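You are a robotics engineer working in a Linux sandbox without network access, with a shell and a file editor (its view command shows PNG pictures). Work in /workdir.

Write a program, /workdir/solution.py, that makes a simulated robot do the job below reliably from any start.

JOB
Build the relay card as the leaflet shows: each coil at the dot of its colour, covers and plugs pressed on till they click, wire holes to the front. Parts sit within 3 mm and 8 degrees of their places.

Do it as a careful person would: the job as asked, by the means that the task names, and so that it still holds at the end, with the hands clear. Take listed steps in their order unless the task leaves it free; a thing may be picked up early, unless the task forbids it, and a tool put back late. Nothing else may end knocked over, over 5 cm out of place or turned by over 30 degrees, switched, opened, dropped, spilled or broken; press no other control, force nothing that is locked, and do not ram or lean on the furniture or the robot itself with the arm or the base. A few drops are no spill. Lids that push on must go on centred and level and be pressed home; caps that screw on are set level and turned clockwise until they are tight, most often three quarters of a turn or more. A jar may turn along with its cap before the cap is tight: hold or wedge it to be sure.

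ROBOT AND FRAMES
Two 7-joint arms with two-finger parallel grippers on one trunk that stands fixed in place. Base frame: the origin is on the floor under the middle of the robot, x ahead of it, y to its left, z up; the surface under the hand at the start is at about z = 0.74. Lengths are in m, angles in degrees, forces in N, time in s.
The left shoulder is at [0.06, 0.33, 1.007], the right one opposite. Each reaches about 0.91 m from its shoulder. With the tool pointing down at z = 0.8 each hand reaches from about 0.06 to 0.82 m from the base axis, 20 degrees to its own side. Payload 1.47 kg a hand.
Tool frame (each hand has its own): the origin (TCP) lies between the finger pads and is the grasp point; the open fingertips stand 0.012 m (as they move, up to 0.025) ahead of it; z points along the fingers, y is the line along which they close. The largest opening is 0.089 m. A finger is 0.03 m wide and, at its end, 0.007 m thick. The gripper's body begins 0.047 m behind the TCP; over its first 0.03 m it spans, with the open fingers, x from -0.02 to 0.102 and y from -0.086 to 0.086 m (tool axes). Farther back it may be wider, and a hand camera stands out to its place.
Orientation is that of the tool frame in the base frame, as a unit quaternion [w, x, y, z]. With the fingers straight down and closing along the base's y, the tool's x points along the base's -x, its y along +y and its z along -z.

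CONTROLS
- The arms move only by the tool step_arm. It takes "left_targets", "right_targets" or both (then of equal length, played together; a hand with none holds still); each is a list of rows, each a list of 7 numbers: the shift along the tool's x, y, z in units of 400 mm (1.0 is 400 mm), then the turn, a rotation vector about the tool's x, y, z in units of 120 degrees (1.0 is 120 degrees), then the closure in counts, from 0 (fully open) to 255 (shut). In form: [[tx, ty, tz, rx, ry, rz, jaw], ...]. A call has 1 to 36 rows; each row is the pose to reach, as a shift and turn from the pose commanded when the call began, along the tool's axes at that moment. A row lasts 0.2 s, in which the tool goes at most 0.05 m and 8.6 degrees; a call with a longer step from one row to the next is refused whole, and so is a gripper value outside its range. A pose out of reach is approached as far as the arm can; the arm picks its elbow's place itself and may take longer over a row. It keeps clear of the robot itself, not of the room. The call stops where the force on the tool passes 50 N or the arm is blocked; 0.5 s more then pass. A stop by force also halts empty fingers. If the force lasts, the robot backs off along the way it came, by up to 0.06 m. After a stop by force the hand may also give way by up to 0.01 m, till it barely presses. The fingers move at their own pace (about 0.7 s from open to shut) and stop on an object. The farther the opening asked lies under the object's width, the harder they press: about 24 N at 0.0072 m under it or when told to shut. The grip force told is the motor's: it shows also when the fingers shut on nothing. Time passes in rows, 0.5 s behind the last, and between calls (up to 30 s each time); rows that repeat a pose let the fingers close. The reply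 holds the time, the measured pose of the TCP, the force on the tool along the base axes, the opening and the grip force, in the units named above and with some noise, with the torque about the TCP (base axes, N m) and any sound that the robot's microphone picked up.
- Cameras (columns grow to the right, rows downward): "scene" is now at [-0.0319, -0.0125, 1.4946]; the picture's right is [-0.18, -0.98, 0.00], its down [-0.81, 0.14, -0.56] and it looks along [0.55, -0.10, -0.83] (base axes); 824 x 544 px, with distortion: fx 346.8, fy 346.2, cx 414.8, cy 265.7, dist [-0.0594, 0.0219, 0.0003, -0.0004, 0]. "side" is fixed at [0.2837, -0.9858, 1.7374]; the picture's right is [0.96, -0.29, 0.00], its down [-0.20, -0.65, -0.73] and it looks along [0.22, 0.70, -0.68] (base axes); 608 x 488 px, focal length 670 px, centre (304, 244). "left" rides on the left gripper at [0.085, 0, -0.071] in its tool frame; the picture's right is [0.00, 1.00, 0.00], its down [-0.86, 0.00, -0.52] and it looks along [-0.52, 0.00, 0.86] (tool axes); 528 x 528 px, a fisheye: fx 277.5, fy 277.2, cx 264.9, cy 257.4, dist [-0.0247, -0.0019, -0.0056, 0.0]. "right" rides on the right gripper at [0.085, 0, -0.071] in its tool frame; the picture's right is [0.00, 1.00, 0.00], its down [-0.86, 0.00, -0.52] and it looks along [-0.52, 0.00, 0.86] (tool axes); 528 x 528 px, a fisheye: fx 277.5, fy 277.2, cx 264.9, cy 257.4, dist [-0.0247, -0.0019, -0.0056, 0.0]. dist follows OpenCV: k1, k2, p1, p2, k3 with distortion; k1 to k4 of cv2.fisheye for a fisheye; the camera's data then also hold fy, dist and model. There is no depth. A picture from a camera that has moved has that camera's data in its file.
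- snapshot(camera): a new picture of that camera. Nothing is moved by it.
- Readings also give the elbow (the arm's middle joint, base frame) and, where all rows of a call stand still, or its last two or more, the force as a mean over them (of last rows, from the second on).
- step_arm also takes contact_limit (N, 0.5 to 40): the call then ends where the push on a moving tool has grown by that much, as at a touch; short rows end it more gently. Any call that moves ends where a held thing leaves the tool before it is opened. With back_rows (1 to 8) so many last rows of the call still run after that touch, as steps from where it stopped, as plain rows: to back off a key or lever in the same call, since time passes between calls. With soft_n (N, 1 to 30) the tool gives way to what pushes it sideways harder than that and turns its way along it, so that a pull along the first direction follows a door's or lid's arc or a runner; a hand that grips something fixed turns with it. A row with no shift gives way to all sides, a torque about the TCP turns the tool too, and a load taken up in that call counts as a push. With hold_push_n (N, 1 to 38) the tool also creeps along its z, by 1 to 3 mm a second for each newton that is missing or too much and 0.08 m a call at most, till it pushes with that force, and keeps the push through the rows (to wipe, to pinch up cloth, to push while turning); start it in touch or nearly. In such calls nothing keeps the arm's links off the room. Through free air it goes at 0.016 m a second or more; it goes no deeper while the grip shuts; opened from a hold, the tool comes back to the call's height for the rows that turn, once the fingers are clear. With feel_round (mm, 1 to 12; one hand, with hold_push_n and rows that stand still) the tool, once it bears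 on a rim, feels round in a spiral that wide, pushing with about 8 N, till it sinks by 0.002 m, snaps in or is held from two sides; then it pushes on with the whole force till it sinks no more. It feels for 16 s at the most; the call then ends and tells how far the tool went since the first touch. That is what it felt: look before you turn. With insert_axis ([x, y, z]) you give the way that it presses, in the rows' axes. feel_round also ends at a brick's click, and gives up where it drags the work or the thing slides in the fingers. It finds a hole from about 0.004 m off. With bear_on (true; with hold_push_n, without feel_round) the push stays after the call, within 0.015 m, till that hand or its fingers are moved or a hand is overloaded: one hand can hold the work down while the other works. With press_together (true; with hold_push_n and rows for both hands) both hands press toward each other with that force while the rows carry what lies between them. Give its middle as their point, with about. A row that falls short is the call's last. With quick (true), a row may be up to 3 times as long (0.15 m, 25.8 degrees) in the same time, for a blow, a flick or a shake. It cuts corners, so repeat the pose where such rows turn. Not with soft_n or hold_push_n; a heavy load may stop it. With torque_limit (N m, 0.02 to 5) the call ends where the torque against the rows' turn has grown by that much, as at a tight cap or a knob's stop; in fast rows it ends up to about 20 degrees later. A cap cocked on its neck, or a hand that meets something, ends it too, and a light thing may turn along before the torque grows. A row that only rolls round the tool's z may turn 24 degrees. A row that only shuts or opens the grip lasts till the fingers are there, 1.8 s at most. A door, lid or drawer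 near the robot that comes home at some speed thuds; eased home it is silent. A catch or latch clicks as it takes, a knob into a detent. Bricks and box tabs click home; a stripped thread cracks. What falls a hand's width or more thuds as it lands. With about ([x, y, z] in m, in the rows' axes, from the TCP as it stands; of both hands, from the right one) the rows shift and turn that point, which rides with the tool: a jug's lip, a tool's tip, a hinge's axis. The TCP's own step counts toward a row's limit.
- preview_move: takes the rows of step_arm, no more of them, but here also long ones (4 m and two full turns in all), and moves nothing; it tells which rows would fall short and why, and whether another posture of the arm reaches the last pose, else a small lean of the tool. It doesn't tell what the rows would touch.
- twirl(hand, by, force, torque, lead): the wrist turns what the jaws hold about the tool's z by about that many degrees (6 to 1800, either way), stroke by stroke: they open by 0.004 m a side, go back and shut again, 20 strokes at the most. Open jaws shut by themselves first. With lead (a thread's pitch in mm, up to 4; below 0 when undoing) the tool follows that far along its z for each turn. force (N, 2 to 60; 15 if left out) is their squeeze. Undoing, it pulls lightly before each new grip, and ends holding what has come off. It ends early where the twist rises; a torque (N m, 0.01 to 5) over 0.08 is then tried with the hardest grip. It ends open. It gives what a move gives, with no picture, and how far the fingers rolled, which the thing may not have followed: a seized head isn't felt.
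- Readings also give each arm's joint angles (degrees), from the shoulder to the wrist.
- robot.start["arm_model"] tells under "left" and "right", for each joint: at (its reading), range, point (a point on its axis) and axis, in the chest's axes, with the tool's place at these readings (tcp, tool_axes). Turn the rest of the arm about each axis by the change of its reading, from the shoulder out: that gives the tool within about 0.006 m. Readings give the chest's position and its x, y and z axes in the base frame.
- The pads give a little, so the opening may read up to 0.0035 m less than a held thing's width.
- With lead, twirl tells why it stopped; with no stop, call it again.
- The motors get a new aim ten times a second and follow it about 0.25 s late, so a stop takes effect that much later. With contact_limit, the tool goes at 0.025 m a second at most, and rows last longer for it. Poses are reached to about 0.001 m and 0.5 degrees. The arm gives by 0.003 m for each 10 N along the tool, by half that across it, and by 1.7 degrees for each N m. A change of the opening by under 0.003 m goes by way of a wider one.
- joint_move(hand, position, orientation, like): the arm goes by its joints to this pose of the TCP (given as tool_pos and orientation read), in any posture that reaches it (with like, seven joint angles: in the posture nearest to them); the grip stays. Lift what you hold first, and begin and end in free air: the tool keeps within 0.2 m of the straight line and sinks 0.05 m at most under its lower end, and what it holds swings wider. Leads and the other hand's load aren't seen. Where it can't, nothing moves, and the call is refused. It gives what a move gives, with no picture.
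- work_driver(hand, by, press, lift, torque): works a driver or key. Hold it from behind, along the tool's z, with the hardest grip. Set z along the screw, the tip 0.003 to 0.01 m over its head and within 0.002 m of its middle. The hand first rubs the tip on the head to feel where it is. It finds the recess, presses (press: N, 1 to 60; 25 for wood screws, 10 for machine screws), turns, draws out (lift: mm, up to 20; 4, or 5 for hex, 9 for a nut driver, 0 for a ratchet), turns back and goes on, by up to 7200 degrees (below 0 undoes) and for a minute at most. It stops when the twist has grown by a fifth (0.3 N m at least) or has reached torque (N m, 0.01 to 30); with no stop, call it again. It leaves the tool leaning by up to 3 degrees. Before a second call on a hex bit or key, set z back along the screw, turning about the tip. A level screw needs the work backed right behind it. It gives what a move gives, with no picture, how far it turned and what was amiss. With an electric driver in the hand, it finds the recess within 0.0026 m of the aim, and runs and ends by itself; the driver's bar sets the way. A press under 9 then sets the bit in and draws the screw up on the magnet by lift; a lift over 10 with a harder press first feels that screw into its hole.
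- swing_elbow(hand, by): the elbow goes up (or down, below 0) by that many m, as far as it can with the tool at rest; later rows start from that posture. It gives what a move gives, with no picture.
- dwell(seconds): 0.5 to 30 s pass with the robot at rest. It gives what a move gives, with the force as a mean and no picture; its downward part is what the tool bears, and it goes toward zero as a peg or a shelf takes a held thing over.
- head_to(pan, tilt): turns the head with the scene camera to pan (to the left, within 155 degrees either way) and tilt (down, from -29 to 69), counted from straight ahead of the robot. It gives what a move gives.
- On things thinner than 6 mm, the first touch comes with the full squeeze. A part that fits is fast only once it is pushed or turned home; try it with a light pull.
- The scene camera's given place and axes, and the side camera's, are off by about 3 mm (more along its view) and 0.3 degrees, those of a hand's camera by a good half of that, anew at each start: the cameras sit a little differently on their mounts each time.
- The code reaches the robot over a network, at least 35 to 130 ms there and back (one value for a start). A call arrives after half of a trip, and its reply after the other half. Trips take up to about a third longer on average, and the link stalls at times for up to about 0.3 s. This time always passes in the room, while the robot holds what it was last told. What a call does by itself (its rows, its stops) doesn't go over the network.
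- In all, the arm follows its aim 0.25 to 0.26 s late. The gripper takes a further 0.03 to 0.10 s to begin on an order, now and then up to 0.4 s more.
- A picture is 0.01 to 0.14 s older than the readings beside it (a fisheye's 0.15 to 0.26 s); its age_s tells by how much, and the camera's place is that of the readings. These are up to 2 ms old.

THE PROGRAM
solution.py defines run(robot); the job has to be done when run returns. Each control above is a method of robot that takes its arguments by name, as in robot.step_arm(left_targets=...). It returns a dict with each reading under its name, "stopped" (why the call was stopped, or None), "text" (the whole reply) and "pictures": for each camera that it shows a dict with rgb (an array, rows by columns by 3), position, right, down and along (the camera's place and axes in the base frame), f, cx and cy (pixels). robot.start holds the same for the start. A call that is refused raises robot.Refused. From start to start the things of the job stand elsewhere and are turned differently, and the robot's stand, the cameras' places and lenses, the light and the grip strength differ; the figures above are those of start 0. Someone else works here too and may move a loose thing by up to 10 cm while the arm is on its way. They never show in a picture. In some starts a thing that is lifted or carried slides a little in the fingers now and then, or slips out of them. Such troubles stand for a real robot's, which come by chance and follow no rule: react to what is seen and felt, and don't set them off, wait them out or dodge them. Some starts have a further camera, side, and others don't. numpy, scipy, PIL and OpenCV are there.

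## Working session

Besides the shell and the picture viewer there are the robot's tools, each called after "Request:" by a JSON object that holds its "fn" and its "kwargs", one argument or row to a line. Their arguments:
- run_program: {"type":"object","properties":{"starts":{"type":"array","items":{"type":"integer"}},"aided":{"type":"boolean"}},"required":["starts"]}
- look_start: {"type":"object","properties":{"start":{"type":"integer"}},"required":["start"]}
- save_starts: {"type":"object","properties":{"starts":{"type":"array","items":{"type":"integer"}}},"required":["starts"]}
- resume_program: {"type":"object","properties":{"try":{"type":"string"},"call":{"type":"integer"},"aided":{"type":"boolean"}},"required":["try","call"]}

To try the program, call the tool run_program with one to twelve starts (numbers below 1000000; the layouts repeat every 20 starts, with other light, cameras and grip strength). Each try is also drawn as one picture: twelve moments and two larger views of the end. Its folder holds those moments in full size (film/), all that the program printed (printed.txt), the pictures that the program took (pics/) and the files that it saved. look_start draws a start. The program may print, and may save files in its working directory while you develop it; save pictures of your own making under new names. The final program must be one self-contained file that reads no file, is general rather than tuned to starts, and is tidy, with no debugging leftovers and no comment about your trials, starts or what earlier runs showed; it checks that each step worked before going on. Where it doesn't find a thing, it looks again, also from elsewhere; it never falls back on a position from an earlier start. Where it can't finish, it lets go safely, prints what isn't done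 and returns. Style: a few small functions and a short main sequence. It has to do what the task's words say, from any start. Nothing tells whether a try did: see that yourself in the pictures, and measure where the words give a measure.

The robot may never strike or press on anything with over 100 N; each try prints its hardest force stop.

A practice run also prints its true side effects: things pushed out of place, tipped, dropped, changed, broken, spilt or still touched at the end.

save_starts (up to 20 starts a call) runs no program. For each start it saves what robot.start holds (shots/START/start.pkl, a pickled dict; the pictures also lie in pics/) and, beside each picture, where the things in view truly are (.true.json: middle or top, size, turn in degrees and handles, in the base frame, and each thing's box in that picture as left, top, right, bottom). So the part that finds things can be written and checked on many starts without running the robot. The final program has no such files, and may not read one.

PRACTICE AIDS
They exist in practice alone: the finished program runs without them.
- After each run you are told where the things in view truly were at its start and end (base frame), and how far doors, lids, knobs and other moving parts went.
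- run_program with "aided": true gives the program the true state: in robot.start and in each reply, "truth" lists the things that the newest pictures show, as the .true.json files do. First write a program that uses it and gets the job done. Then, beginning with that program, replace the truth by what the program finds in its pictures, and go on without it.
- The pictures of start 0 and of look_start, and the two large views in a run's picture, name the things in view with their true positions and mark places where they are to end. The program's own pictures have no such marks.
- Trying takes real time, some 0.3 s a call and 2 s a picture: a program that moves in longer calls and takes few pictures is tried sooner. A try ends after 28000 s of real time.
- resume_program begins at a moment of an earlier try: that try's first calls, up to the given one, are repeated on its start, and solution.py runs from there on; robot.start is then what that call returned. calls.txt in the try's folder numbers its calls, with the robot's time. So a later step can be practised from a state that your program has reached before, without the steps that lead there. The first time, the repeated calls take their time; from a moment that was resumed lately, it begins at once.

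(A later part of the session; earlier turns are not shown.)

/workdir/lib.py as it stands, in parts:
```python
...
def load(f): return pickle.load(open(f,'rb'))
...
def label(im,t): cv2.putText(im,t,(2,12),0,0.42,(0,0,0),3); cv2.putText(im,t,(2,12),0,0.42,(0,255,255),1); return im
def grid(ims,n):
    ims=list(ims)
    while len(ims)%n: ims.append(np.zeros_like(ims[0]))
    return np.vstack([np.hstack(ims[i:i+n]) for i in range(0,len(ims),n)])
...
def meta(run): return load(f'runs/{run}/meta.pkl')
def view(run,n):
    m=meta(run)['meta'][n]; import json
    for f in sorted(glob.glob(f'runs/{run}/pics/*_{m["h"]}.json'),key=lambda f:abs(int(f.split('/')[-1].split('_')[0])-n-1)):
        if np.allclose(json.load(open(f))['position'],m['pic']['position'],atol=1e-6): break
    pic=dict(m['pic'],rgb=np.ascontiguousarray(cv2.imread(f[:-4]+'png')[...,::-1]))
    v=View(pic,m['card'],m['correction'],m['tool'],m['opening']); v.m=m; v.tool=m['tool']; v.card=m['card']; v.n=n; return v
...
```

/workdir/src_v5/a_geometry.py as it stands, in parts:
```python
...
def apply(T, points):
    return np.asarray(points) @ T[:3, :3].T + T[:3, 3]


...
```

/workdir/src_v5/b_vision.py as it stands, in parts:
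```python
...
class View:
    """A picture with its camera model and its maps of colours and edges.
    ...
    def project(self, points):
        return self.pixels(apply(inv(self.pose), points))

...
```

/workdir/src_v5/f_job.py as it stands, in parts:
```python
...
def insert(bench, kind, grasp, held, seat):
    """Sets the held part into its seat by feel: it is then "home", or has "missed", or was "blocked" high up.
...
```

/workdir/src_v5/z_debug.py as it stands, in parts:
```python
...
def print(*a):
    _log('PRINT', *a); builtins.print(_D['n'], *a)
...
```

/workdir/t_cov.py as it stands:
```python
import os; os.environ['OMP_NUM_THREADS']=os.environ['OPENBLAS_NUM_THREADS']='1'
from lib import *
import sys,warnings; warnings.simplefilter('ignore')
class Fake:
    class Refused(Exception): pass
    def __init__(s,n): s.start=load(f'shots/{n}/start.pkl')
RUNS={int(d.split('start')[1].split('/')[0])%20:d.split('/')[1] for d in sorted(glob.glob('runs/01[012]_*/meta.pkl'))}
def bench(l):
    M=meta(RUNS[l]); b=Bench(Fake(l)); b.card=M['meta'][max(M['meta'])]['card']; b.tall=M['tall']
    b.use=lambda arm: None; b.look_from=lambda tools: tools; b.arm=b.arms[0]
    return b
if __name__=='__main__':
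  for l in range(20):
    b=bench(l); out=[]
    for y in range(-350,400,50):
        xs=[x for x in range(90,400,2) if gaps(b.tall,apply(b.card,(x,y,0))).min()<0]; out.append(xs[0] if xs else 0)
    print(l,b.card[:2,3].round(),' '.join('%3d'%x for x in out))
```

```bash
cd /workdir && cat src/e_grasp.py src/f_job.py src/z_debug.py
```

```text
# ---------------------------------------------------------------- choosing a grip

Grasp = namedtuple("Grasp", "cost tool width opening like")
Move = namedtuple("Move", "part arm grasp goal final")


def grasps_along(kind, attitudes, asides):
    """Ways to hold a part between the pads, with a cost for a poorer hold or less play.

    The tool's pose is in the part's frame; like is the index of the first grasp with the same attitude.
    """
    options = []
    for frame in pose(kind.middle) @ attitudes.reshape(-1, 4, 4):
        (x, y, z), like = apply(inv(frame), kind.points).T, len(options)
        for aside, shallow in itertools.product(sorted(asides, key=abs), (0, 0.15, 0.35, 0.65, 1)):
            depth = kind.depth - shallow * kind.grip[2]
            outside = np.maximum(abs(x - aside) - 15, z - depth)
            held, near = y[outside < -1.3 - 2 * shallow ** 2], y[outside < 1.3]
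            width = len(held) and np.ptp(held)
            if width and width > max(np.ptp(near) - 0.5, norm(kind.grip * frame[:3, 1]) - 1.2):
                tool = frame @ pose((aside, held.min() + width / 2, depth - tip_reach(width)))
                cost = 0.4 * abs(aside) + 60 * shallow ** 2 + (180 - lean_of(frame)) / 30 + skew_of(tool) / 3
                options += [Grasp(cost + 6 - play / 2, tool, width, round(width + play), like) for play in (12, 6)]
    return options


def skew_of(tool):
    """The angle between the line along which the fingers close and the part's nearest axis."""
    return np.degrees(np.arccos(min(abs(tool[:3, 1]).max(), 1)))


@functools.lru_cache
def square_grasps(kind):
    """Grasps with the pads flat on two sides of the part."""
    pitches = pose(turn=[(0, pitch, 0) for pitch in range(15, 361, 15)])
    return grasps_along(kind, YAWS[[0, 12, 6, 18], None] @ pitches, range(-10, 11, 5))


def pinches(part, card):
    """Grasps from above, however the part lies, to get it out of a tight place."""
    attitudes = pose(turn=turn_of(inv(part.pose) @ card)) @ pose(turn=[(0, 0, 0), (0, -30, 0)])[:, None] @ YAWS @ DOWN
    return grasps_along(part.kind, attitudes, np.linspace(-12, 12, 17))


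def hover(tool):
    """The pose from which the hand goes in, and to which it backs off."""
    return raised(tool @ pose((0, 0, -25)), 22)


def crowding(solids, tool, grasp):
    """A cost for how near the hand comes to the solids on its last way in and as it shuts."""
    solids, room = solids[gaps(solids, tool[:3, 3]) < 230], np.inf
    way = [tool, tool @ pose((0, 0, -12)), tool @ pose((0, 0, -25)), hover(tool), raised(tool, 15)]
    for T, opening in [(tool, round(grasp.width))] + [(T, grasp.opening) for T in way]:
        room = np.minimum(room, gaps(solids, apply(T, hand_points(opening))))
        if room.min() < 0.8:
            return np.inf
    return np.maximum(3.5 - room, 0).sum() * 2


def stands(bench, part, attitudes=None):
    """Poses of a part on free places of the mat, facing all ways: upright, or in the given attitudes."""
    attitudes = pose(turn=part.kind.set_down) if attitudes is None else attitudes
    resting = [raised(T, -apply(T, part.kind.edges)[:, 2].min()) for T in attitudes @ pose(-part.kind.middle)]
    solids = bench.solids(without=part)
    disc = np.vstack([at_height(circle(r), 3) for r in np.linspace(1, part.kind.grip.max() / 2 + 20, 8)])
    free = [spot for spot in lattice(range(-155, 80, 20), range(-270, 280, 20), [MAT_Z]).reshape(-1, 3)
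            if gaps(solids, apply(bench.card, spot + disc)).min() > 1]
    best = [spot for y in (10, -90, 110) for spot in sorted(free, key=lambda spot: norm(spot - (-130, y, 0)))[:1]]
    return [bench.card @ pose(spot) @ yaw @ T for spot in best for T in resting for yaw in YAWS[::3]]


def plan_grasp(bench, arm, part, start, goals, options, most_lean=62):
    """The best grasp that lifts a part from a pose and sets it at one of the goals, with that goal; or None."""
    solids = bench.solids(without=part)
    poses = np.array([*goals, start])[:, None]
    tools = poses @ [grasp.tool for grasp in options]
    leans = 180 - lean_of(tools)
    costs = [grasp.cost for grasp in options] + (leans[-1] / 18) ** 2 + ((leans / 15) ** 2 + lean_of(poses) / 3)[:-1]
    costs[(leans[-1] > 66) | (leans[:-1] > most_lean)] = np.inf

    @functools.cache
    def reached(at, i):
        return bench.can_reach(arm, tools[at, i]) and bench.can_reach(arm, raised(hover(tools[at, i]), 55))

    @functools.cache
    def trouble(at, i):
        return crowding(solids, tools[at, i], options[i]) if reached(at, options[i].like) else np.inf

    @functools.cache
    def leads_on(goal):
        return lean_of(goals[goal]) < 45 or options is not square_grasps(part.kind) or any(
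            plan_grasp(bench, other, part, goals[goal], stands(bench, part), options) for other in bench.arms)

    best, plan = np.inf, None
    for goal, i in zip(*np.unravel_index(np.argsort(costs.round(2), None, kind="stable"), costs.shape)):
        cost = costs[goal, i]
        if cost >= best:
            break
        if cost + trouble(-1, i) < best and cost + trouble(-1, i) + trouble(goal, i) < best and leads_on(goal):
            best, plan = cost + trouble(-1, i) + trouble(goal, i) - 0.5, (options[i], goals[goal])
    return plan


def plan_move(bench, parts, seat):
    """The most direct move of one of the parts toward a seat, or None."""
    seats = [seat.pose, seat.pose @ pose(turn=(0, 0, 180))][:1 + seat.kind.two_way]
    neighbours = [other for other in bench.loose if 0 < norm(other.middle - parts[0].middle) < 65]

    def seat_it(part):
        return seats, square_grasps(part.kind), 20

    def stand_it_up(part):
        return stands(bench, part), square_grasps(part.kind)

    def lay_it_down(part):
        return stands(bench, part, FACES_DOWN[1:5]), square_grasps(part.kind)

    def fish_it_out(part):
        return stands(bench, part, pose(turn=[turn_of(part.pose)])), pinches(part, bench.card)

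    for way, part in [*itertools.product((seat_it, stand_it_up, lay_it_down), parts),
                      *itertools.product([stand_it_up], neighbours), (fish_it_out, parts[0])]:
        choices = way(part)
        for arm in sorted(bench.arms, key=lambda arm: -arm.side * bench.place(part)[1]):
            plan = all(choices) and plan_grasp(bench, arm, part, part.pose, *choices)
            if plan:
                return Move(part, arm, *plan, way is seat_it)
    return None


# ---------------------------------------------------------------- the job

PATIENCE = 8  # setbacks in a row after which the job is given up


def holds(arm, grasp):
    """Whether the fingers are shut on the part; one gripped askew may have turned to a narrower side."""
    return arm.asked_opening == 0 and max(grasp.width - 4 - skew_of(grasp.tool), 2) < arm.opening < grasp.width + 2


def lift(arm, kind, height):
    if arm.move(raised(arm.aim, height), contact_limit=LIGHT_PULL)["stopped"]:
        raise Setback(f"the {kind.name} is stuck")


def pick(bench, part, grasp, views):
    """Grips and lifts a part that the views show; returns its pose in the tool's frame."""
    arm, kind = bench.arm, part.kind

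    def look_again():
        in_sight = gaps(bench.solids(), np.linspace(part.middle, apply(arm.tool, CAMERA))[4:]).min() > 2
        if in_sight:
            views.append(arm.look(bench.card))
        T = settle(kind, part.pose, views).pose
        if in_sight and not shows(views[-1:], kind, T, -0.1):
            raise Setback(f"the {kind.name} is no longer where it was")
        return T

    bench.travel(hover(part.pose @ grasp.tool), grasp.opening)
    tool = look_again() @ grasp.tool
    for target, rest in ((tool @ pose((0, 0, -25)), 0), (tool, 2)):
        arm.move(target, rest=rest, contact_limit=TOUCH)
        if norm((arm.tool - target)[:3, 3]) > 3:
            raise Setback(f"something is in the way to the {kind.name}")
    T = look_again()
    arm.move(arm.aim, 0, rest=1)
    if not holds(arm, grasp):
        raise Setback(f"the fingers didn't close on the {kind.name}")
    held = aligned(kind, inv(arm.tool) @ T, np.array([0, 1, 0]))[0]
    lift(arm, kind, 20)
    return pose((0, -(held @ grasp.tool)[1, 3], 0)) @ held


def insert(bench, kind, grasp, held, seat):
    """Sets the held part into its seat by feel: it is then "home", or has "missed", or was "blocked" high up.

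    A click has to last when the fingers open; if it doesn't, the part is gripped and pressed again.
    """
    arm, tool = bench.arm, seat @ inv(held)

    def height():
        return (arm.tool - tool)[2, 3]

    def home():
        return arm.clicked if kind.clicks else height() < 0.6 * kind.entry

    bench.travel(raised(tool, kind.entry + 18), load=apply(held, kind.points))
    arm.clicked = False
    for spiral in (3, 6, 3):
        if not home():
            arm.sink(tool[2, 3] - 4)
        touch = height()
        if not home():
            if touch > kind.entry + 8:
                return "blocked"
            arm.move(arm.aim, rest=8, hold_push_n=18 if kind.clicks else 6, feel_round=spiral,
                     insert_axis=(-arm.aim[2, :3]).tolist())
        if home():
            arm.move(arm.aim, grasp.opening, rest=3)
            if home():
                break
            arm.move(arm.aim, 0, rest=1)
        elif height() > max(touch - 1.5, 3):
            arm.move(raised(tool, touch + 4), contact_limit=LIGHT_PULL)
    return "home" if home() else "missed"


def set_down(bench, kind, grasp, stand):
    tool = stand @ grasp.tool
    bench.travel(raised(tool, 15), load=apply(inv(grasp.tool), kind.points))
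    bench.arm.sink(tool[2, 3] - 8)
    bench.loose.append(Part(kind, stand))


def put_aside(bench, part, grasp, blocked):
    """Takes a part that didn't go in to the mat. A cover that was blocked has its open side up."""
    lift(bench.arm, part.kind, part.kind.entry + 5)
    free = (T for T in stands(bench, part, pose(turn=part.kind.set_down[:1]))
            if bench.can_reach(bench.arm, T @ grasp.tool) and crowding(bench.solids(), T @ grasp.tool, grasp) < 9)
    set_down(bench, part.kind, grasp, next(free, part.pose))
    if blocked and part.kind is COVER:
        bench.loose[-1].pose = bench.loose[-1].pose @ TURNED_OVER


def make(bench, move, views):
    """Makes a planned move and lets go; tells whether the part is then in its seat."""
    part, arm, grasp, goal, final = move
    bench.use(arm)
    bench.loose.remove(part)
    try:
        held = pick(bench, part, grasp, views)
        if not final:
            set_down(bench, part.kind, grasp, goal)
            return False
        outcome = insert(bench, part.kind, grasp, held, goal)
        if outcome != "home":
            put_aside(bench, part, grasp, outcome == "blocked")
        return outcome == "home"
    except Setback:
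        arm.move(arm.aim)
        if holds(arm, grasp):
            arm.sink(CARD_HEIGHT)
        raise
    finally:
        arm.move(arm.aim, grasp.opening)
        arm.move(arm.aim @ pose((0, 0, -25)))
        arm.move(raised(arm.aim, 22), rest=2)


def fill(bench, seat):
    """Brings a loose part into a seat, by way of the mat if need be. Parts astray on the card come first."""
    for _ in range(7):
        parts = sorted((p for p in bench.loose if p.kind is seat.kind), key=lambda part: -part.score)
        if not parts:
            raise Setback(f"no {seat.kind.name} is in sight")
        parts = [part for part in parts if (abs(bench.place(part)[:2]) < (65, 140)).all()] or parts
        rough = plan_move(bench, parts, seat)
        bench.use(rough.arm if rough else bench.arm)
        part, views = bench.measure(rough.part if rough and rough.part in parts else parts[0])
        move = plan_move(bench, [part], seat)
        if not move:
            raise Setback(f"there is no room to grip the {seat.kind.name}")
        if make(bench, move, views):
            bench.seated.append(seat)
            bench.inspect()
            break
    if seat not in bench.seated:
        raise Setback(f"the {seat.kind.name} isn't in its seat")


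def prepare(bench):
    """Finds the card, reads its dots and finds the parts."""
    bench.find_card()
    bench.seats = seats_of(bench.measure_card(), bench.card)
    for arm in bench.arms_in_turn():
        bench.survey(arm)


def build(bench):
    """Fills the seats in turn, till all are filled or setbacks keep on without any gain."""
    most, patience, upset = 0, PATIENCE, False
    while patience and (not bench.seats or bench.empty_seats()):
        try:
            if not bench.seats:
                prepare(bench)
            elif upset:
                bench.take_stock()
            upset = False
            fill(bench, bench.empty_seats()[0])
        except (Setback, bench.robot.Refused) as setback:
            print(f"Setback: {setback}.")
            bench.setbacks, patience, upset = bench.setbacks + 1, patience - 1, True
        if len(bench.seated) > most:
            most, patience = len(bench.seated), PATIENCE


def run(robot):
    bench = Bench(robot)
    build(bench)
    try:
        bench.park()
    except (Setback, robot.Refused) as setback:
        print(f"The hand isn't parked: {setback}.")
    missing = [f"{seat.kind.name} {RELAYS.index(round(bench.place(seat)[1])) + 1}" for seat in bench.empty_seats()]
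    if bench.seats and not missing:
        print("The card is built.")
    else:
        print("Not done (relays counted from the left):", ", ".join(missing) or "the whole card")


# ================= debug only
import pickle, time, traceback, builtins, warnings
warnings.simplefilter("ignore")
np.set_printoptions(suppress=True, precision=2, linewidth=220)
_D = dict(n=0, meta={}, bench=None, clock=0, events=[])
def _log(*a):
    with open('log.txt', 'a') as f: builtins.print(*a, file=f)
def print(*a):
    _log('PRINT', *a); builtins.print(_D['n'], *a)
def _rel(T):
    b = _D['bench']; T = inv(b.card) @ T if b is not None and b.card is not None else T
    return T
def _p(T, tool=False):
    R = T @ DOWN if tool else T
    e = Rotation.from_matrix(R[:3, :3]).as_euler('ZYX', degrees=True)
    return '(%.1f %.1f %.1f|%.1f %.1f %.1f)' % (*T[:3, 3], *e)
def _s(x, rel=True):
    if isinstance(x, Part): return '%s%s%.2f' % (x.kind.name, _p(_rel(x.pose) if x.pose[2, 3] > 300 else DOWN @ x.pose), x.score)
    if isinstance(x, Grasp): return 'G[%.1f %s w%.1f o%d]' % (x.cost, _p(x.tool, True), x.width, x.opening)
    if isinstance(x, np.ndarray) and x.shape == (4, 4) and x[2, 3] < 300: return _p(DOWN @ x)
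    if isinstance(x, (Kind, Arm)): return x.name
    if isinstance(x, View): return 'v%d' % getattr(x, 'n', -1)
    if isinstance(x, (Bench, dict)): return ''
    if isinstance(x, np.ndarray) and x.shape == (4, 4): return _p(_rel(x), x[2, 2] < -0.3)
    if isinstance(x, (list, tuple)): return '[%d]' % len(x) if len(x) > 3 and isinstance(x[0], np.ndarray) else '[' + ' '.join(map(_s, x)) + ']'
    if isinstance(x, float): return '%.2f' % x
    return str(x)
class _Robot:
    def __init__(s, r): s.r = r; s.start = r.start; s.Refused = r.Refused
    def __getattr__(s, name):
        def call(**k):
            try: o = getattr(s.r, name)(**k)
            except s.Refused as e:
                _D['n'] += 1; _log(_D['n'], name, 'REFUSED', e); raise
            _D['n'] += 1; h = k.get('hand') or ('left' if 'left_targets' in k else 'right' if 'right_targets' in k else None)
            if name == 'snapshot':
                _D['truth'] = o.get('truth'); _log(' ', _D['n'], 'snap', k['camera']); return o
            if h is None: _log(' ', _D['n'], name, k); return o
            w, x, y, z = o[h + '_orientation']; T = pose(np.array(o[h + '_tool_pos']) * 1000, Rotation.from_quat([x, y, z, w]).as_rotvec(degrees=True))
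            extra = [l for l in o['text'].split('\n') if l and not l.startswith(('left_', 'right_', 'clock', 'chest', 'head', 'left joints', 'right joints'))]
            opts = {a[:4]: b for a, b in k.items() if a in ('contact_limit', 'hold_push_n', 'feel_round', 'soft_n')}
            if name == 'joint_move': opts = 'J%s d%.0f' % (np.round(o[h + '_joint angles']).astype(int).tolist(), abs(np.subtract(k['like'], o[h + '_joint angles'])).max())
            _log(' ', _D['n'], '%.0fs' % o['clock'], h[0], name[0], _p(_rel(T), True), 'F', np.round(o.get(h + '_mean force', o[h + '_contact_force']), 1), 'w%.1f' % (1000 * o[h + '_gripper_width']), 'g%.0f' % o[h + '_gripper_force'], opts or '', 'STOP ' + str(o['stopped']) if o['stopped'] else '', *[e for e in extra if not o['stopped'] or str(o['stopped']) not in e])
            return o
        return call
def _wrap(f):
    def g(*a, **k):
        t = time.process_time(); n = _D['n']
        if f.__name__ in ('fill',): _log('==', n, f.__name__, *map(_s, a))
        r = f(*a, **k); _log('>', f.__name__, '->', _s(r), 'cpu%.1f' % (time.process_time() - t))
        if f.__name__ == 'pick': _D['events'].append((f.__name__, _D['n'], a[1].kind.name, r, [a[1].pose]))
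        return r
    return g
for _n in 'fill plan_move pick calibrate insert set_down'.split():
    if _n in globals(): globals()[_n] = _wrap(globals()[_n])
def _upd(s, views, area, wanted=None, f=Bench.update):
    old = list(s.loose); t = time.process_time(); f(s, views, area, wanted); new = [p for p in s.loose if p not in old]
    _D['events'].append(('update', [v.n for v in views], area, [(p.kind.name, p.pose, p.score) for p in new], None))
    _log('> update', _s(views), _s(new), 'n', len(s.loose) + len(s.seated), 'cpu%.1f' % (time.process_time() - t))
Bench.update = _upd
def shows(views, kind, T, margin, f=shows):
    shifts = np.vstack([(0, 0, 0)] + [at_height(circle(radius, corners=12), 0) for radius in (4.5, 7, 11)])
    a = agreement(kind, pose(shifts) @ T, views, 1); r = f(views, kind, T, margin)
    _log('> shows', _s(views), kind.name, _s(T), '%.2f %.2f' % (a[0], a[0] - a[1:].max()), r); return r
def _sink(s, h, f=Arm.sink):
    if _D.get('truth'): s.look(_D['bench'].card)
    r = f(s, h); _log('> sink over %.1f' % (s.tool[2, 3] - h - 4)); return r
Arm.sink = _sink
_init, _look, _run = Bench.__init__, Arm.look, run
def _init2(s, r): _D['bench'] = s; _init(s, r)
def _look2(s, card):
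    v = _look(s, card); v.n = _D['n']
    _D['meta'][v.n] = dict(h=s.name, tool=s.tool, opening=s.opening, card=card, correction=s.correction, truth=_D['truth'], pic={k: x for k, x in v.picture.items() if k != 'rgb'},
                           seated=[(p.kind.name, p.pose) for p in _D['bench'].seated], loose=[(p.kind.name, p.pose) for p in _D['bench'].loose])
    return v
Bench.__init__, Arm.look = _init2, _look2
def run(robot):
    t = time.time()
    try: _run(_Robot(robot))
    except Exception: print(traceback.format_exc()[-900:])
    pickle.dump(dict(meta=_D['meta'], events=_D['events'], tall=_D['bench'].tall), open('meta.pkl', 'wb'))
    import resource; _log('real', int(time.time() - t), 'cpu', int(time.process_time()), 'rss', resource.getrusage(0).ru_maxrss // 1024)
```

View /workdir/runs/014_start113/film.png

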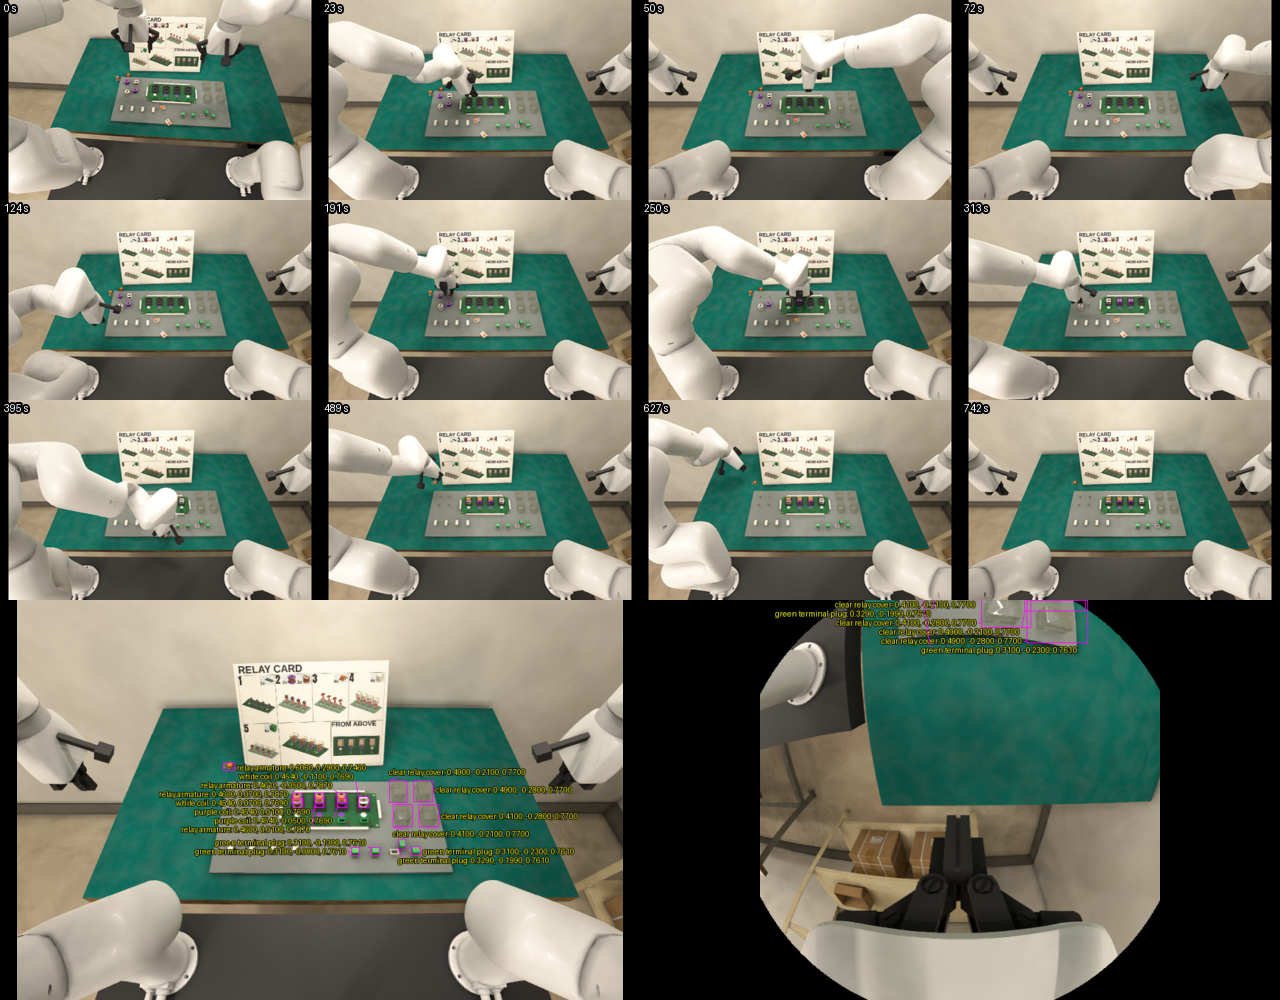

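```bash
cd /workdir && grep -n -E "^(>|PRINT|==)" runs/014_start113/log.txt | sed -n '/== 2[0-9][0-9] fill  armature/,$p' | cut -c1-260 | tail -50; cat lib.py | head -60; cat t_cov2.py; ls runs/014_start113/pics | head -20
```

```text
449:> plan_move -> None cpu0.9
456:> update [v331 v334] [armature(166.1 303.6 -12.1|85.0 -0.0 -0.0)1.13] n 16 cpu5.9
457:> plan_move -> None cpu0.6
458:PRINT Setback: there is no room to grip the armature.
467:> shows [v339 v342] armature (14.3 90.1 28.7|0.1 -0.0 -0.0) 1.12 0.50 True
468:> shows [v339 v342] armature (14.0 29.4 28.2|0.0 -0.0 -0.0) 0.91 0.36 True
469:> shows [v339 v342] armature (15.0 -29.9 28.1|-0.5 -0.0 -0.0) 1.04 0.43 True
470:> shows [v339 v342] white coil (13.7 -89.9 8.3|-0.5 0.0 -0.0) 0.66 0.42 True
471:== 342 fill  armature(14.3 -90.0 28.5|0.0 0.0 0.0)1.00
472:> plan_move -> None cpu0.8
479:> update [v345 v348] [armature(166.2 303.6 -12.0|85.0 -0.0 -0.0)1.12] n 16 cpu6.0
480:> plan_move -> None cpu1.1
481:PRINT Setback: there is no room to grip the armature.
490:> shows [v353 v356] armature (13.8 89.7 28.5|0.4 0.0 0.0) 1.12 0.52 True
491:> shows [v353 v356] armature (13.4 29.0 28.5|1.1 -0.0 -0.0) 1.16 0.54 True
492:> shows [v353 v356] armature (14.3 -30.4 28.0|0.3 0.0 -0.0) 1.11 0.54 True
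493:> shows [v353 v356] white coil (13.5 -90.8 7.6|-0.2 -0.0 -0.0) 0.49 0.41 True
494:== 356 fill  armature(14.3 -90.0 28.5|0.0 0.0 0.0)1.00
495:> plan_move -> None cpu0.8
502:> update [v359 v362] [armature(166.2 303.5 -12.3|85.1 -0.0 -0.0)1.12] n 16 cpu5.7
503:> plan_move -> None cpu0.7
504:PRINT Setback: there is no room to grip the armature.
513:> shows [v367 v370] armature (14.3 89.9 28.5|-0.1 -0.0 -0.0) 1.11 0.54 True
514:> shows [v367 v370] armature (14.4 29.8 28.8|1.4 -0.0 -0.0) 0.46 0.13 True
521:> shows [v373 v376] armature (14.8 -30.0 28.6|-0.1 -0.0 -0.0) 1.13 0.55 True
522:> shows [v373 v376] white coil (14.0 -90.7 7.4|1.8 0.0 0.0) 0.52 0.29 True
523:== 376 fill  armature(14.3 -90.0 28.5|0.0 0.0 0.0)1.00
524:> plan_move -> None cpu0.7
531:> update [v379 v382] [armature(166.0 303.8 -11.6|84.9 -0.0 -0.0)1.10] n 16 cpu5.4
532:> plan_move -> None cpu0.7
533:PRINT Setback: there is no room to grip the armature.
542:> shows [v387 v390] armature (14.0 89.7 28.7|0.2 -0.0 0.0) 1.10 0.49 True
543:> shows [v387 v390] armature (13.8 29.3 28.5|0.5 -0.0 -0.0) 1.18 0.44 True
544:> shows [v387 v390] armature (15.2 -30.4 27.9|0.5 -0.0 -0.0) 1.12 0.58 True
545:> shows [v387 v390] white coil (14.0 -90.4 8.0|2.5 -0.0 -0.0) 0.62 0.38 True
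546:== 390 fill  armature(14.3 -90.0 28.5|0.0 0.0 0.0)1.00
547:> plan_move -> None cpu0.9
555:> update [v394 v397] [armature(166.0 303.9 -12.1|84.9 -0.0 -0.0)1.12] n 16 cpu5.8
556:> plan_move -> None cpu0.8
557:PRINT Setback: there is no room to grip the armature.
566:> shows [v402 v405] armature (14.1 90.1 28.3|0.2 -0.0 0.0) 1.10 0.51 True
567:> shows [v402 v405] armature (13.9 29.4 28.1|0.8 -0.0 -0.0) 1.17 0.43 True
568:> shows [v402 v405] armature (15.1 -30.4 27.5|0.7 -0.0 -0.0) 1.12 0.53 True
569:> shows [v402 v405] white coil (13.9 -90.3 7.9|2.4 0.0 -0.0) 0.63 0.42 True
570:== 405 fill  armature(14.3 -90.0 28.5|0.0 0.0 0.0)1.00
571:> plan_move -> None cpu0.8
579:> update [v409 v412] [armature(165.5 303.7 -11.6|84.6 -0.0 -0.0)1.09] n 16 cpu4.0
580:> plan_move -> None cpu0.6
581:PRINT Setback: there is no room to grip the armature.
584:PRINT Not done (relays counted from the left): armature 4, cover 1, cover 2, cover 3, cover 4, plug 1, plug 2, plug 3, plug 4
import glob,pickle,time
for f in sorted(glob.glob('/workdir/src/[a-y]_*.py')): exec(compile(open(f).read(),f,'exec'))
np.set_printoptions(suppress=True,precision=2,linewidth=200)
def load(f): return pickle.load(open(f,'rb'))
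def oldview(f,card=None,c=np.zeros(9)):
    d=load(f); T=np.eye(4); T[:3,:3]=d['R']; T[:3,3]=d['p']*1000
    v=View(d['pic'],card,c,T if d['pic']['model']=='fisheye' else None,d['w']*1000); v.truth=d['truth']; v.h=d['h']; return v
def draw(v,shape,T,half=45,size=300,c=None):
    c=v.project(apply(T,shape.middle)) if c is None else c; z=size/2/half
    M=np.array([[z,0,-(c[0]-half)*z],[0,z,-(c[1]-half)*z]],float)
    im=cv2.warpAffine(np.ascontiguousarray(v.picture['rgb'][...,::-1]),M,(size,size),flags=cv2.INTER_CUBIC)
    ok=shape.visible(shape.edges,apply(inv(T),v.pose[:3,3]))
    for u in v.project(apply(T,shape.edges[ok])):
        val=v.valid[int(np.clip(u[1],0,v.valid.shape[0]-1)),int(np.clip(u[0],0,v.valid.shape[1]-1))]; u=(u-c+half)*z
        cv2.circle(im,(int(u[0]*8),int(u[1]*8)),7,(0,0,255) if val else (255,128,0),-1,cv2.LINE_AA,3)
    return np.ascontiguousarray(im[::-1,::-1])
def label(im,t): cv2.putText(im,t,(2,12),0,0.42,(0,0,0),3); cv2.putText(im,t,(2,12),0,0.42,(0,255,255),1); return im
def grid(ims,n):
    ims=list(ims)
    while len(ims)%n: ims.append(np.zeros_like(ims[0]))
    return np.vstack([np.hstack(ims[i:i+n]) for i in range(0,len(ims),n)])
def compare(p,truth):
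    lo=np.min([q.low for q in p.kind.prisms],0); hi=np.max([q.high for q in p.kind.prisms],0); c=apply(p.pose,(lo+hi)/2)
    T=[t for t in truth if t['name'].endswith(p.kind.name)]
    if not T: return None
    t=min(T,key=lambda t:norm(np.array(t['centre'])*1000-c)); e=c-np.array(t['centre'])*1000
    if norm(e)>10: return None
    yaw=np.degrees(np.arctan2(-p.pose[1,1],-p.pose[0,1])); m=180 if p.kind.two_way else 360
    return t,e,(yaw-t['yaw']+m/2)%m-m/2,np.degrees(np.arccos(np.clip(p.pose[2,2],-1,1)))-t['tilt']
KIND={k.name:k for k in KINDS}
@functools.cache
def meta(run): return load(f'runs/{run}/meta.pkl')
def view(run,n):
    m=meta(run)['meta'][n]; import json
    for f in sorted(glob.glob(f'runs/{run}/pics/*_{m["h"]}.json'),key=lambda f:abs(int(f.split('/')[-1].split('_')[0])-n-1)):
        if np.allclose(json.load(open(f))['position'],m['pic']['position'],atol=1e-6): break
    pic=dict(m['pic'],rgb=np.ascontiguousarray(cv2.imread(f[:-4]+'png')[...,::-1]))
    v=View(pic,m['card'],m['correction'],m['tool'],m['opening']); v.m=m; v.tool=m['tool']; v.card=m['card']; v.n=n; return v
def eul(T): return np.r_[T[:3,3],Rotation.from_matrix(T[:3,:3]).as_euler('ZYX',degrees=True)].round(1)
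def maps(v,P,names,half=60,size=260):
    c=v.project(P); z=size/2/half; M=np.array([[z,0,-(c[0]-half)*z],[0,z,-(c[1]-half)*z]],float)
    w=lambda a,f=cv2.INTER_LINEAR: np.ascontiguousarray(cv2.warpAffine(np.ascontiguousarray(a),M,(size,size),flags=f)[::-1,::-1])
    return [w(v.picture['rgb'][...,::-1]),w(np.uint8(255*np.dstack([v.colour(n)+0.25*(1-v.valid) for n in names]))),w(np.uint8(255*np.dstack([v.distances.min(0)==0]*3)),0)]
from t_cov import *
rng=np.random.default_rng(0)
for l in map(int,sys.argv[2:]):
    b=bench(l); k=KIND[sys.argv[1]]; seat=Part(k,b.card@pose(np.add(k.seat,(0,-90,0)))); print('layout',l,b.card[:2,3].round())
    for x in (145,125,105,85,-200,-240):
        row=''
        for y in range(-390,400,60):
            z=MAT_Z if -180<x<100 and abs(y)<300 else TABLE_Z
            p=Part(k,b.card@pose((x,y,z),(0,0,rng.uniform(0,360)))); b.loose=[p]
            if gaps(b.tall,apply(p.pose,k.edges)).min()<-10: row+=' ###'; continue
            n=len(list(itertools.islice(b.looks_at(p.middle),2))); m=plan_move(b,[p],seat)
            row+=' %s%s '%(n or '.', '.' if not m else m.arm.name[0].upper() if m.final else m.arm.name[0])
        print('%4d'%x,row,flush=True)
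000_left.json
000_left.png
000_right.json
000_right.png
000_scene.json
000_scene.png
000_side.json
000_side.png
007_scene.json
007_scene.png
010_left.json
010_left.png
014_left.json
014_left.png
017_left.json
017_left.png
021_left.json
021_left.png
028_right.json
028_right.png
```

```bash
cd /workdir && cat t_cov.py; cat > t_leaf.py <<'E'
from lib import *
import json,sys
run='014_start113'; M=meta(run); card=list(M['meta'].values())[-1]['card']
j=json.load(open(f'runs/{run}/pics/007_scene.json')); print(j)
pic=dict(j,rgb=np.ascontiguousarray(cv2.imread(f'runs/{run}/pics/007_scene.png')[...,::-1]))
v=View(pic,card)
im=cv2.resize(pic['rgb'][...,::-1],None,fx=3,fy=3,interpolation=cv2.INTER_CUBIC)
for s in M['tall'][2:]:
    T=np.eye(4); T[:3]=s[:,:4]; T=inv(T); h=s[:,4]
    c=apply(T,[(-h[0],-h[1],-h[2]),(-h[0],h[1],-h[2]),(-h[0],h[1],h[2]),(-h[0],-h[1],h[2])])
    print(apply(inv(card),c).round(0).tolist())
    cv2.polylines(im,[np.int32(v.project(c)*3+1)],True,(0,0,255),1)
cv2.imwrite('/tmp/leaf.png',im[100:900,600:1900])
E
python t_leaf.py; python - <<'E'
import json,glob
for f in sorted(glob.glob('/workdir/shots/13/pics/*true.json'))[:2]:
    print(f,[t['name'] for t in json.load(open(f))] if isinstance(json.load(open(f)),list) else json.load(open(f)).keys())
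E
```

```text
import os; os.environ['OMP_NUM_THREADS']=os.environ['OPENBLAS_NUM_THREADS']='1'
from lib import *
import sys,warnings; warnings.simplefilter('ignore')
class Fake:
    class Refused(Exception): pass
    def __init__(s,n): s.start=load(f'shots/{n}/start.pkl')
RUNS={int(d.split('start')[1].split('/')[0])%20:d.split('/')[1] for d in sorted(glob.glob('runs/01[012]_*/meta.pkl'))}
def bench(l):
    M=meta(RUNS[l]); b=Bench(Fake(l)); b.card=M['meta'][max(M['meta'])]['card']; b.tall=M['tall']
    b.use=lambda arm: None; b.look_from=lambda tools: tools; b.arm=b.arms[0]
    return b
if __name__=='__main__':
  for l in range(20):
    b=bench(l); out=[]
    for y in range(-350,400,50):
        xs=[x for x in range(90,400,2) if gaps(b.tall,apply(b.card,(x,y,0))).min()<0]; out.append(xs[0] if xs else 0)
    print(l,b.card[:2,3].round(),' '.join('%3d'%x for x in out))
{'position': [-0.03, -0.0, 1.4955], 'right': [-0.0011, -1.0, 0.0], 'down': [-0.82, 0.0009, -0.5723], 'along': [0.5723, -0.0006, -0.82], 'f': 433.0, 'cx': 414.8, 'cy': 265.7, 'fy': 432.2, 'dist': [-0.0594, 0.0219, 0.0003, -0.0004, 0], 'model': 'radial', 'age_s': 0.027}
[[288.0, -225.0, -8.0], [289.0, -181.0, -8.0], [381.0, -182.0, 278.0], [381.0, -226.0, 278.0]]
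[[159.0, -185.0, -8.0], [159.0, -141.0, -8.0], [252.0, -141.0, 278.0], [251.0, -185.0, 278.0]]
[[157.0, -145.0, -8.0], [157.0, -101.0, -8.0], [250.0, -101.0, 278.0], [250.0, -145.0, 278.0]]
[[157.0, -105.0, -8.0], [157.0, -61.0, -8.0], [250.0, -61.0, 278.0], [250.0, -105.0, 278.0]]
[[153.0, -65.0, -8.0], [153.0, -21.0, -8.0], [246.0, -21.0, 278.0], [246.0, -65.0, 278.0]]
[[153.0, -25.0, -8.0], [154.0, 19.0, -8.0], [246.0, 19.0, 278.0], [246.0, -25.0, 278.0]]
[[150.0, 15.0, -8.0], [150.0, 59.0, -8.0], [243.0, 59.0, 278.0], [242.0, 15.0, 278.0]]
[[150.0, 55.0, -8.0], [150.0, 99.0, -8.0], [243.0, 99.0, 278.0], [242.0, 55.0, 278.0]]
[[148.0, 95.0, -8.0], [148.0, 139.0, -8.0], [241.0, 139.0, 278.0], [241.0, 95.0, 278.0]]
[[148.0, 135.0, -8.0], [148.0, 179.0, -8.0], [241.0, 179.0, 278.0], [241.0, 135.0, 278.0]]
[[146.0, 175.0, -8.0], [147.0, 219.0, -8.0], [239.0, 219.0, 278.0], [239.0, 175.0, 278.0]]
[[147.0, 215.0, -8.0], [147.0, 259.0, -8.0], [240.0, 259.0, 278.0], [239.0, 215.0, 278.0]]
[[155.0, 255.0, -8.0], [155.0, 299.0, -8.0], [248.0, 299.0, 278.0], [247.0, 255.0, 278.0]]
[[347.0, 294.0, -8.0], [347.0, 338.0, -8.0], [440.0, 338.0, 278.0], [440.0, 294.0, 278.0]]
/workdir/shots/13/pics/000_left.true.json dict_keys(['time_s', 'things'])
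/workdir/shots/13/pics/000_right.true.json dict_keys(['time_s', 'things'])
```

View /tmp/leaf.png

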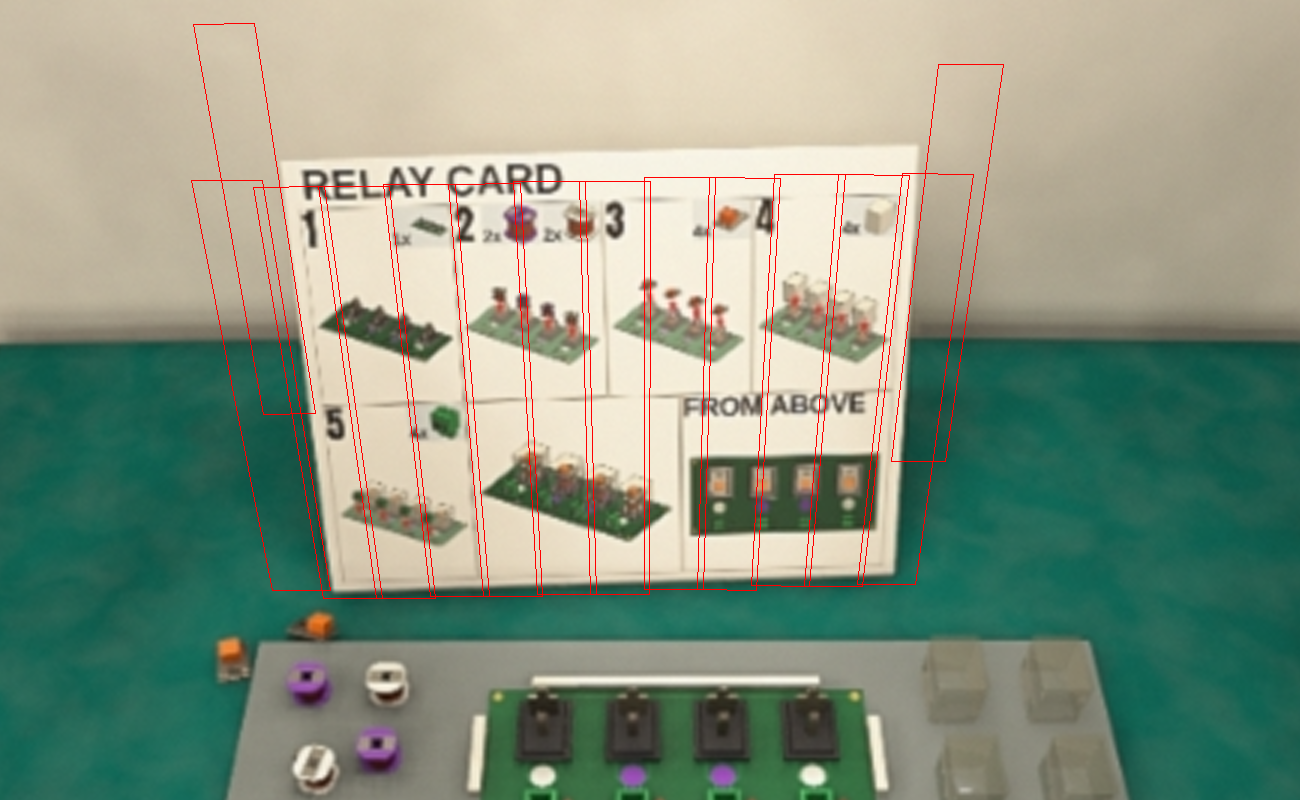

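```bash
cd /workdir && cat > /tmp/a.py <<'E'
import sys; sys.path.insert(0,'/workdir')
from lib import *
run='014_start113'
ims=[]
for n in (331,334,345,348,359,362,379,382):
    v=view(run,n); ims.append(label(np.ascontiguousarray(v.picture['rgb'][::-1,::-1,::-1]),str(n)))
cv2.imwrite('/tmp/a.png',cv2.resize(grid(ims,4),None,fx=0.85,fy=0.85,interpolation=cv2.INTER_AREA))
fs=sorted(glob.glob('runs/014*/pics/000_side.png')); print(fs)
cv2.imwrite('/tmp/b.png',grid([cv2.imread(f) for f in fs[:6]],3))
E
python /tmp/a.py
```

```text
['runs/014_start100/pics/000_side.png', 'runs/014_start102/pics/000_side.png', 'runs/014_start106/pics/000_side.png', 'runs/014_start108/pics/000_side.png', 'runs/014_start110/pics/000_side.png', 'runs/014_start111/pics/000_side.png', 'runs/014_start113/pics/000_side.png', 'runs/014_start114/pics/000_side.png', 'runs/014_start116/pics/000_side.png', 'runs/014_start117/pics/000_side.png', 'runs/014_start118/pics/000_side.png', 'runs/014_start119/pics/000_side.png']
```

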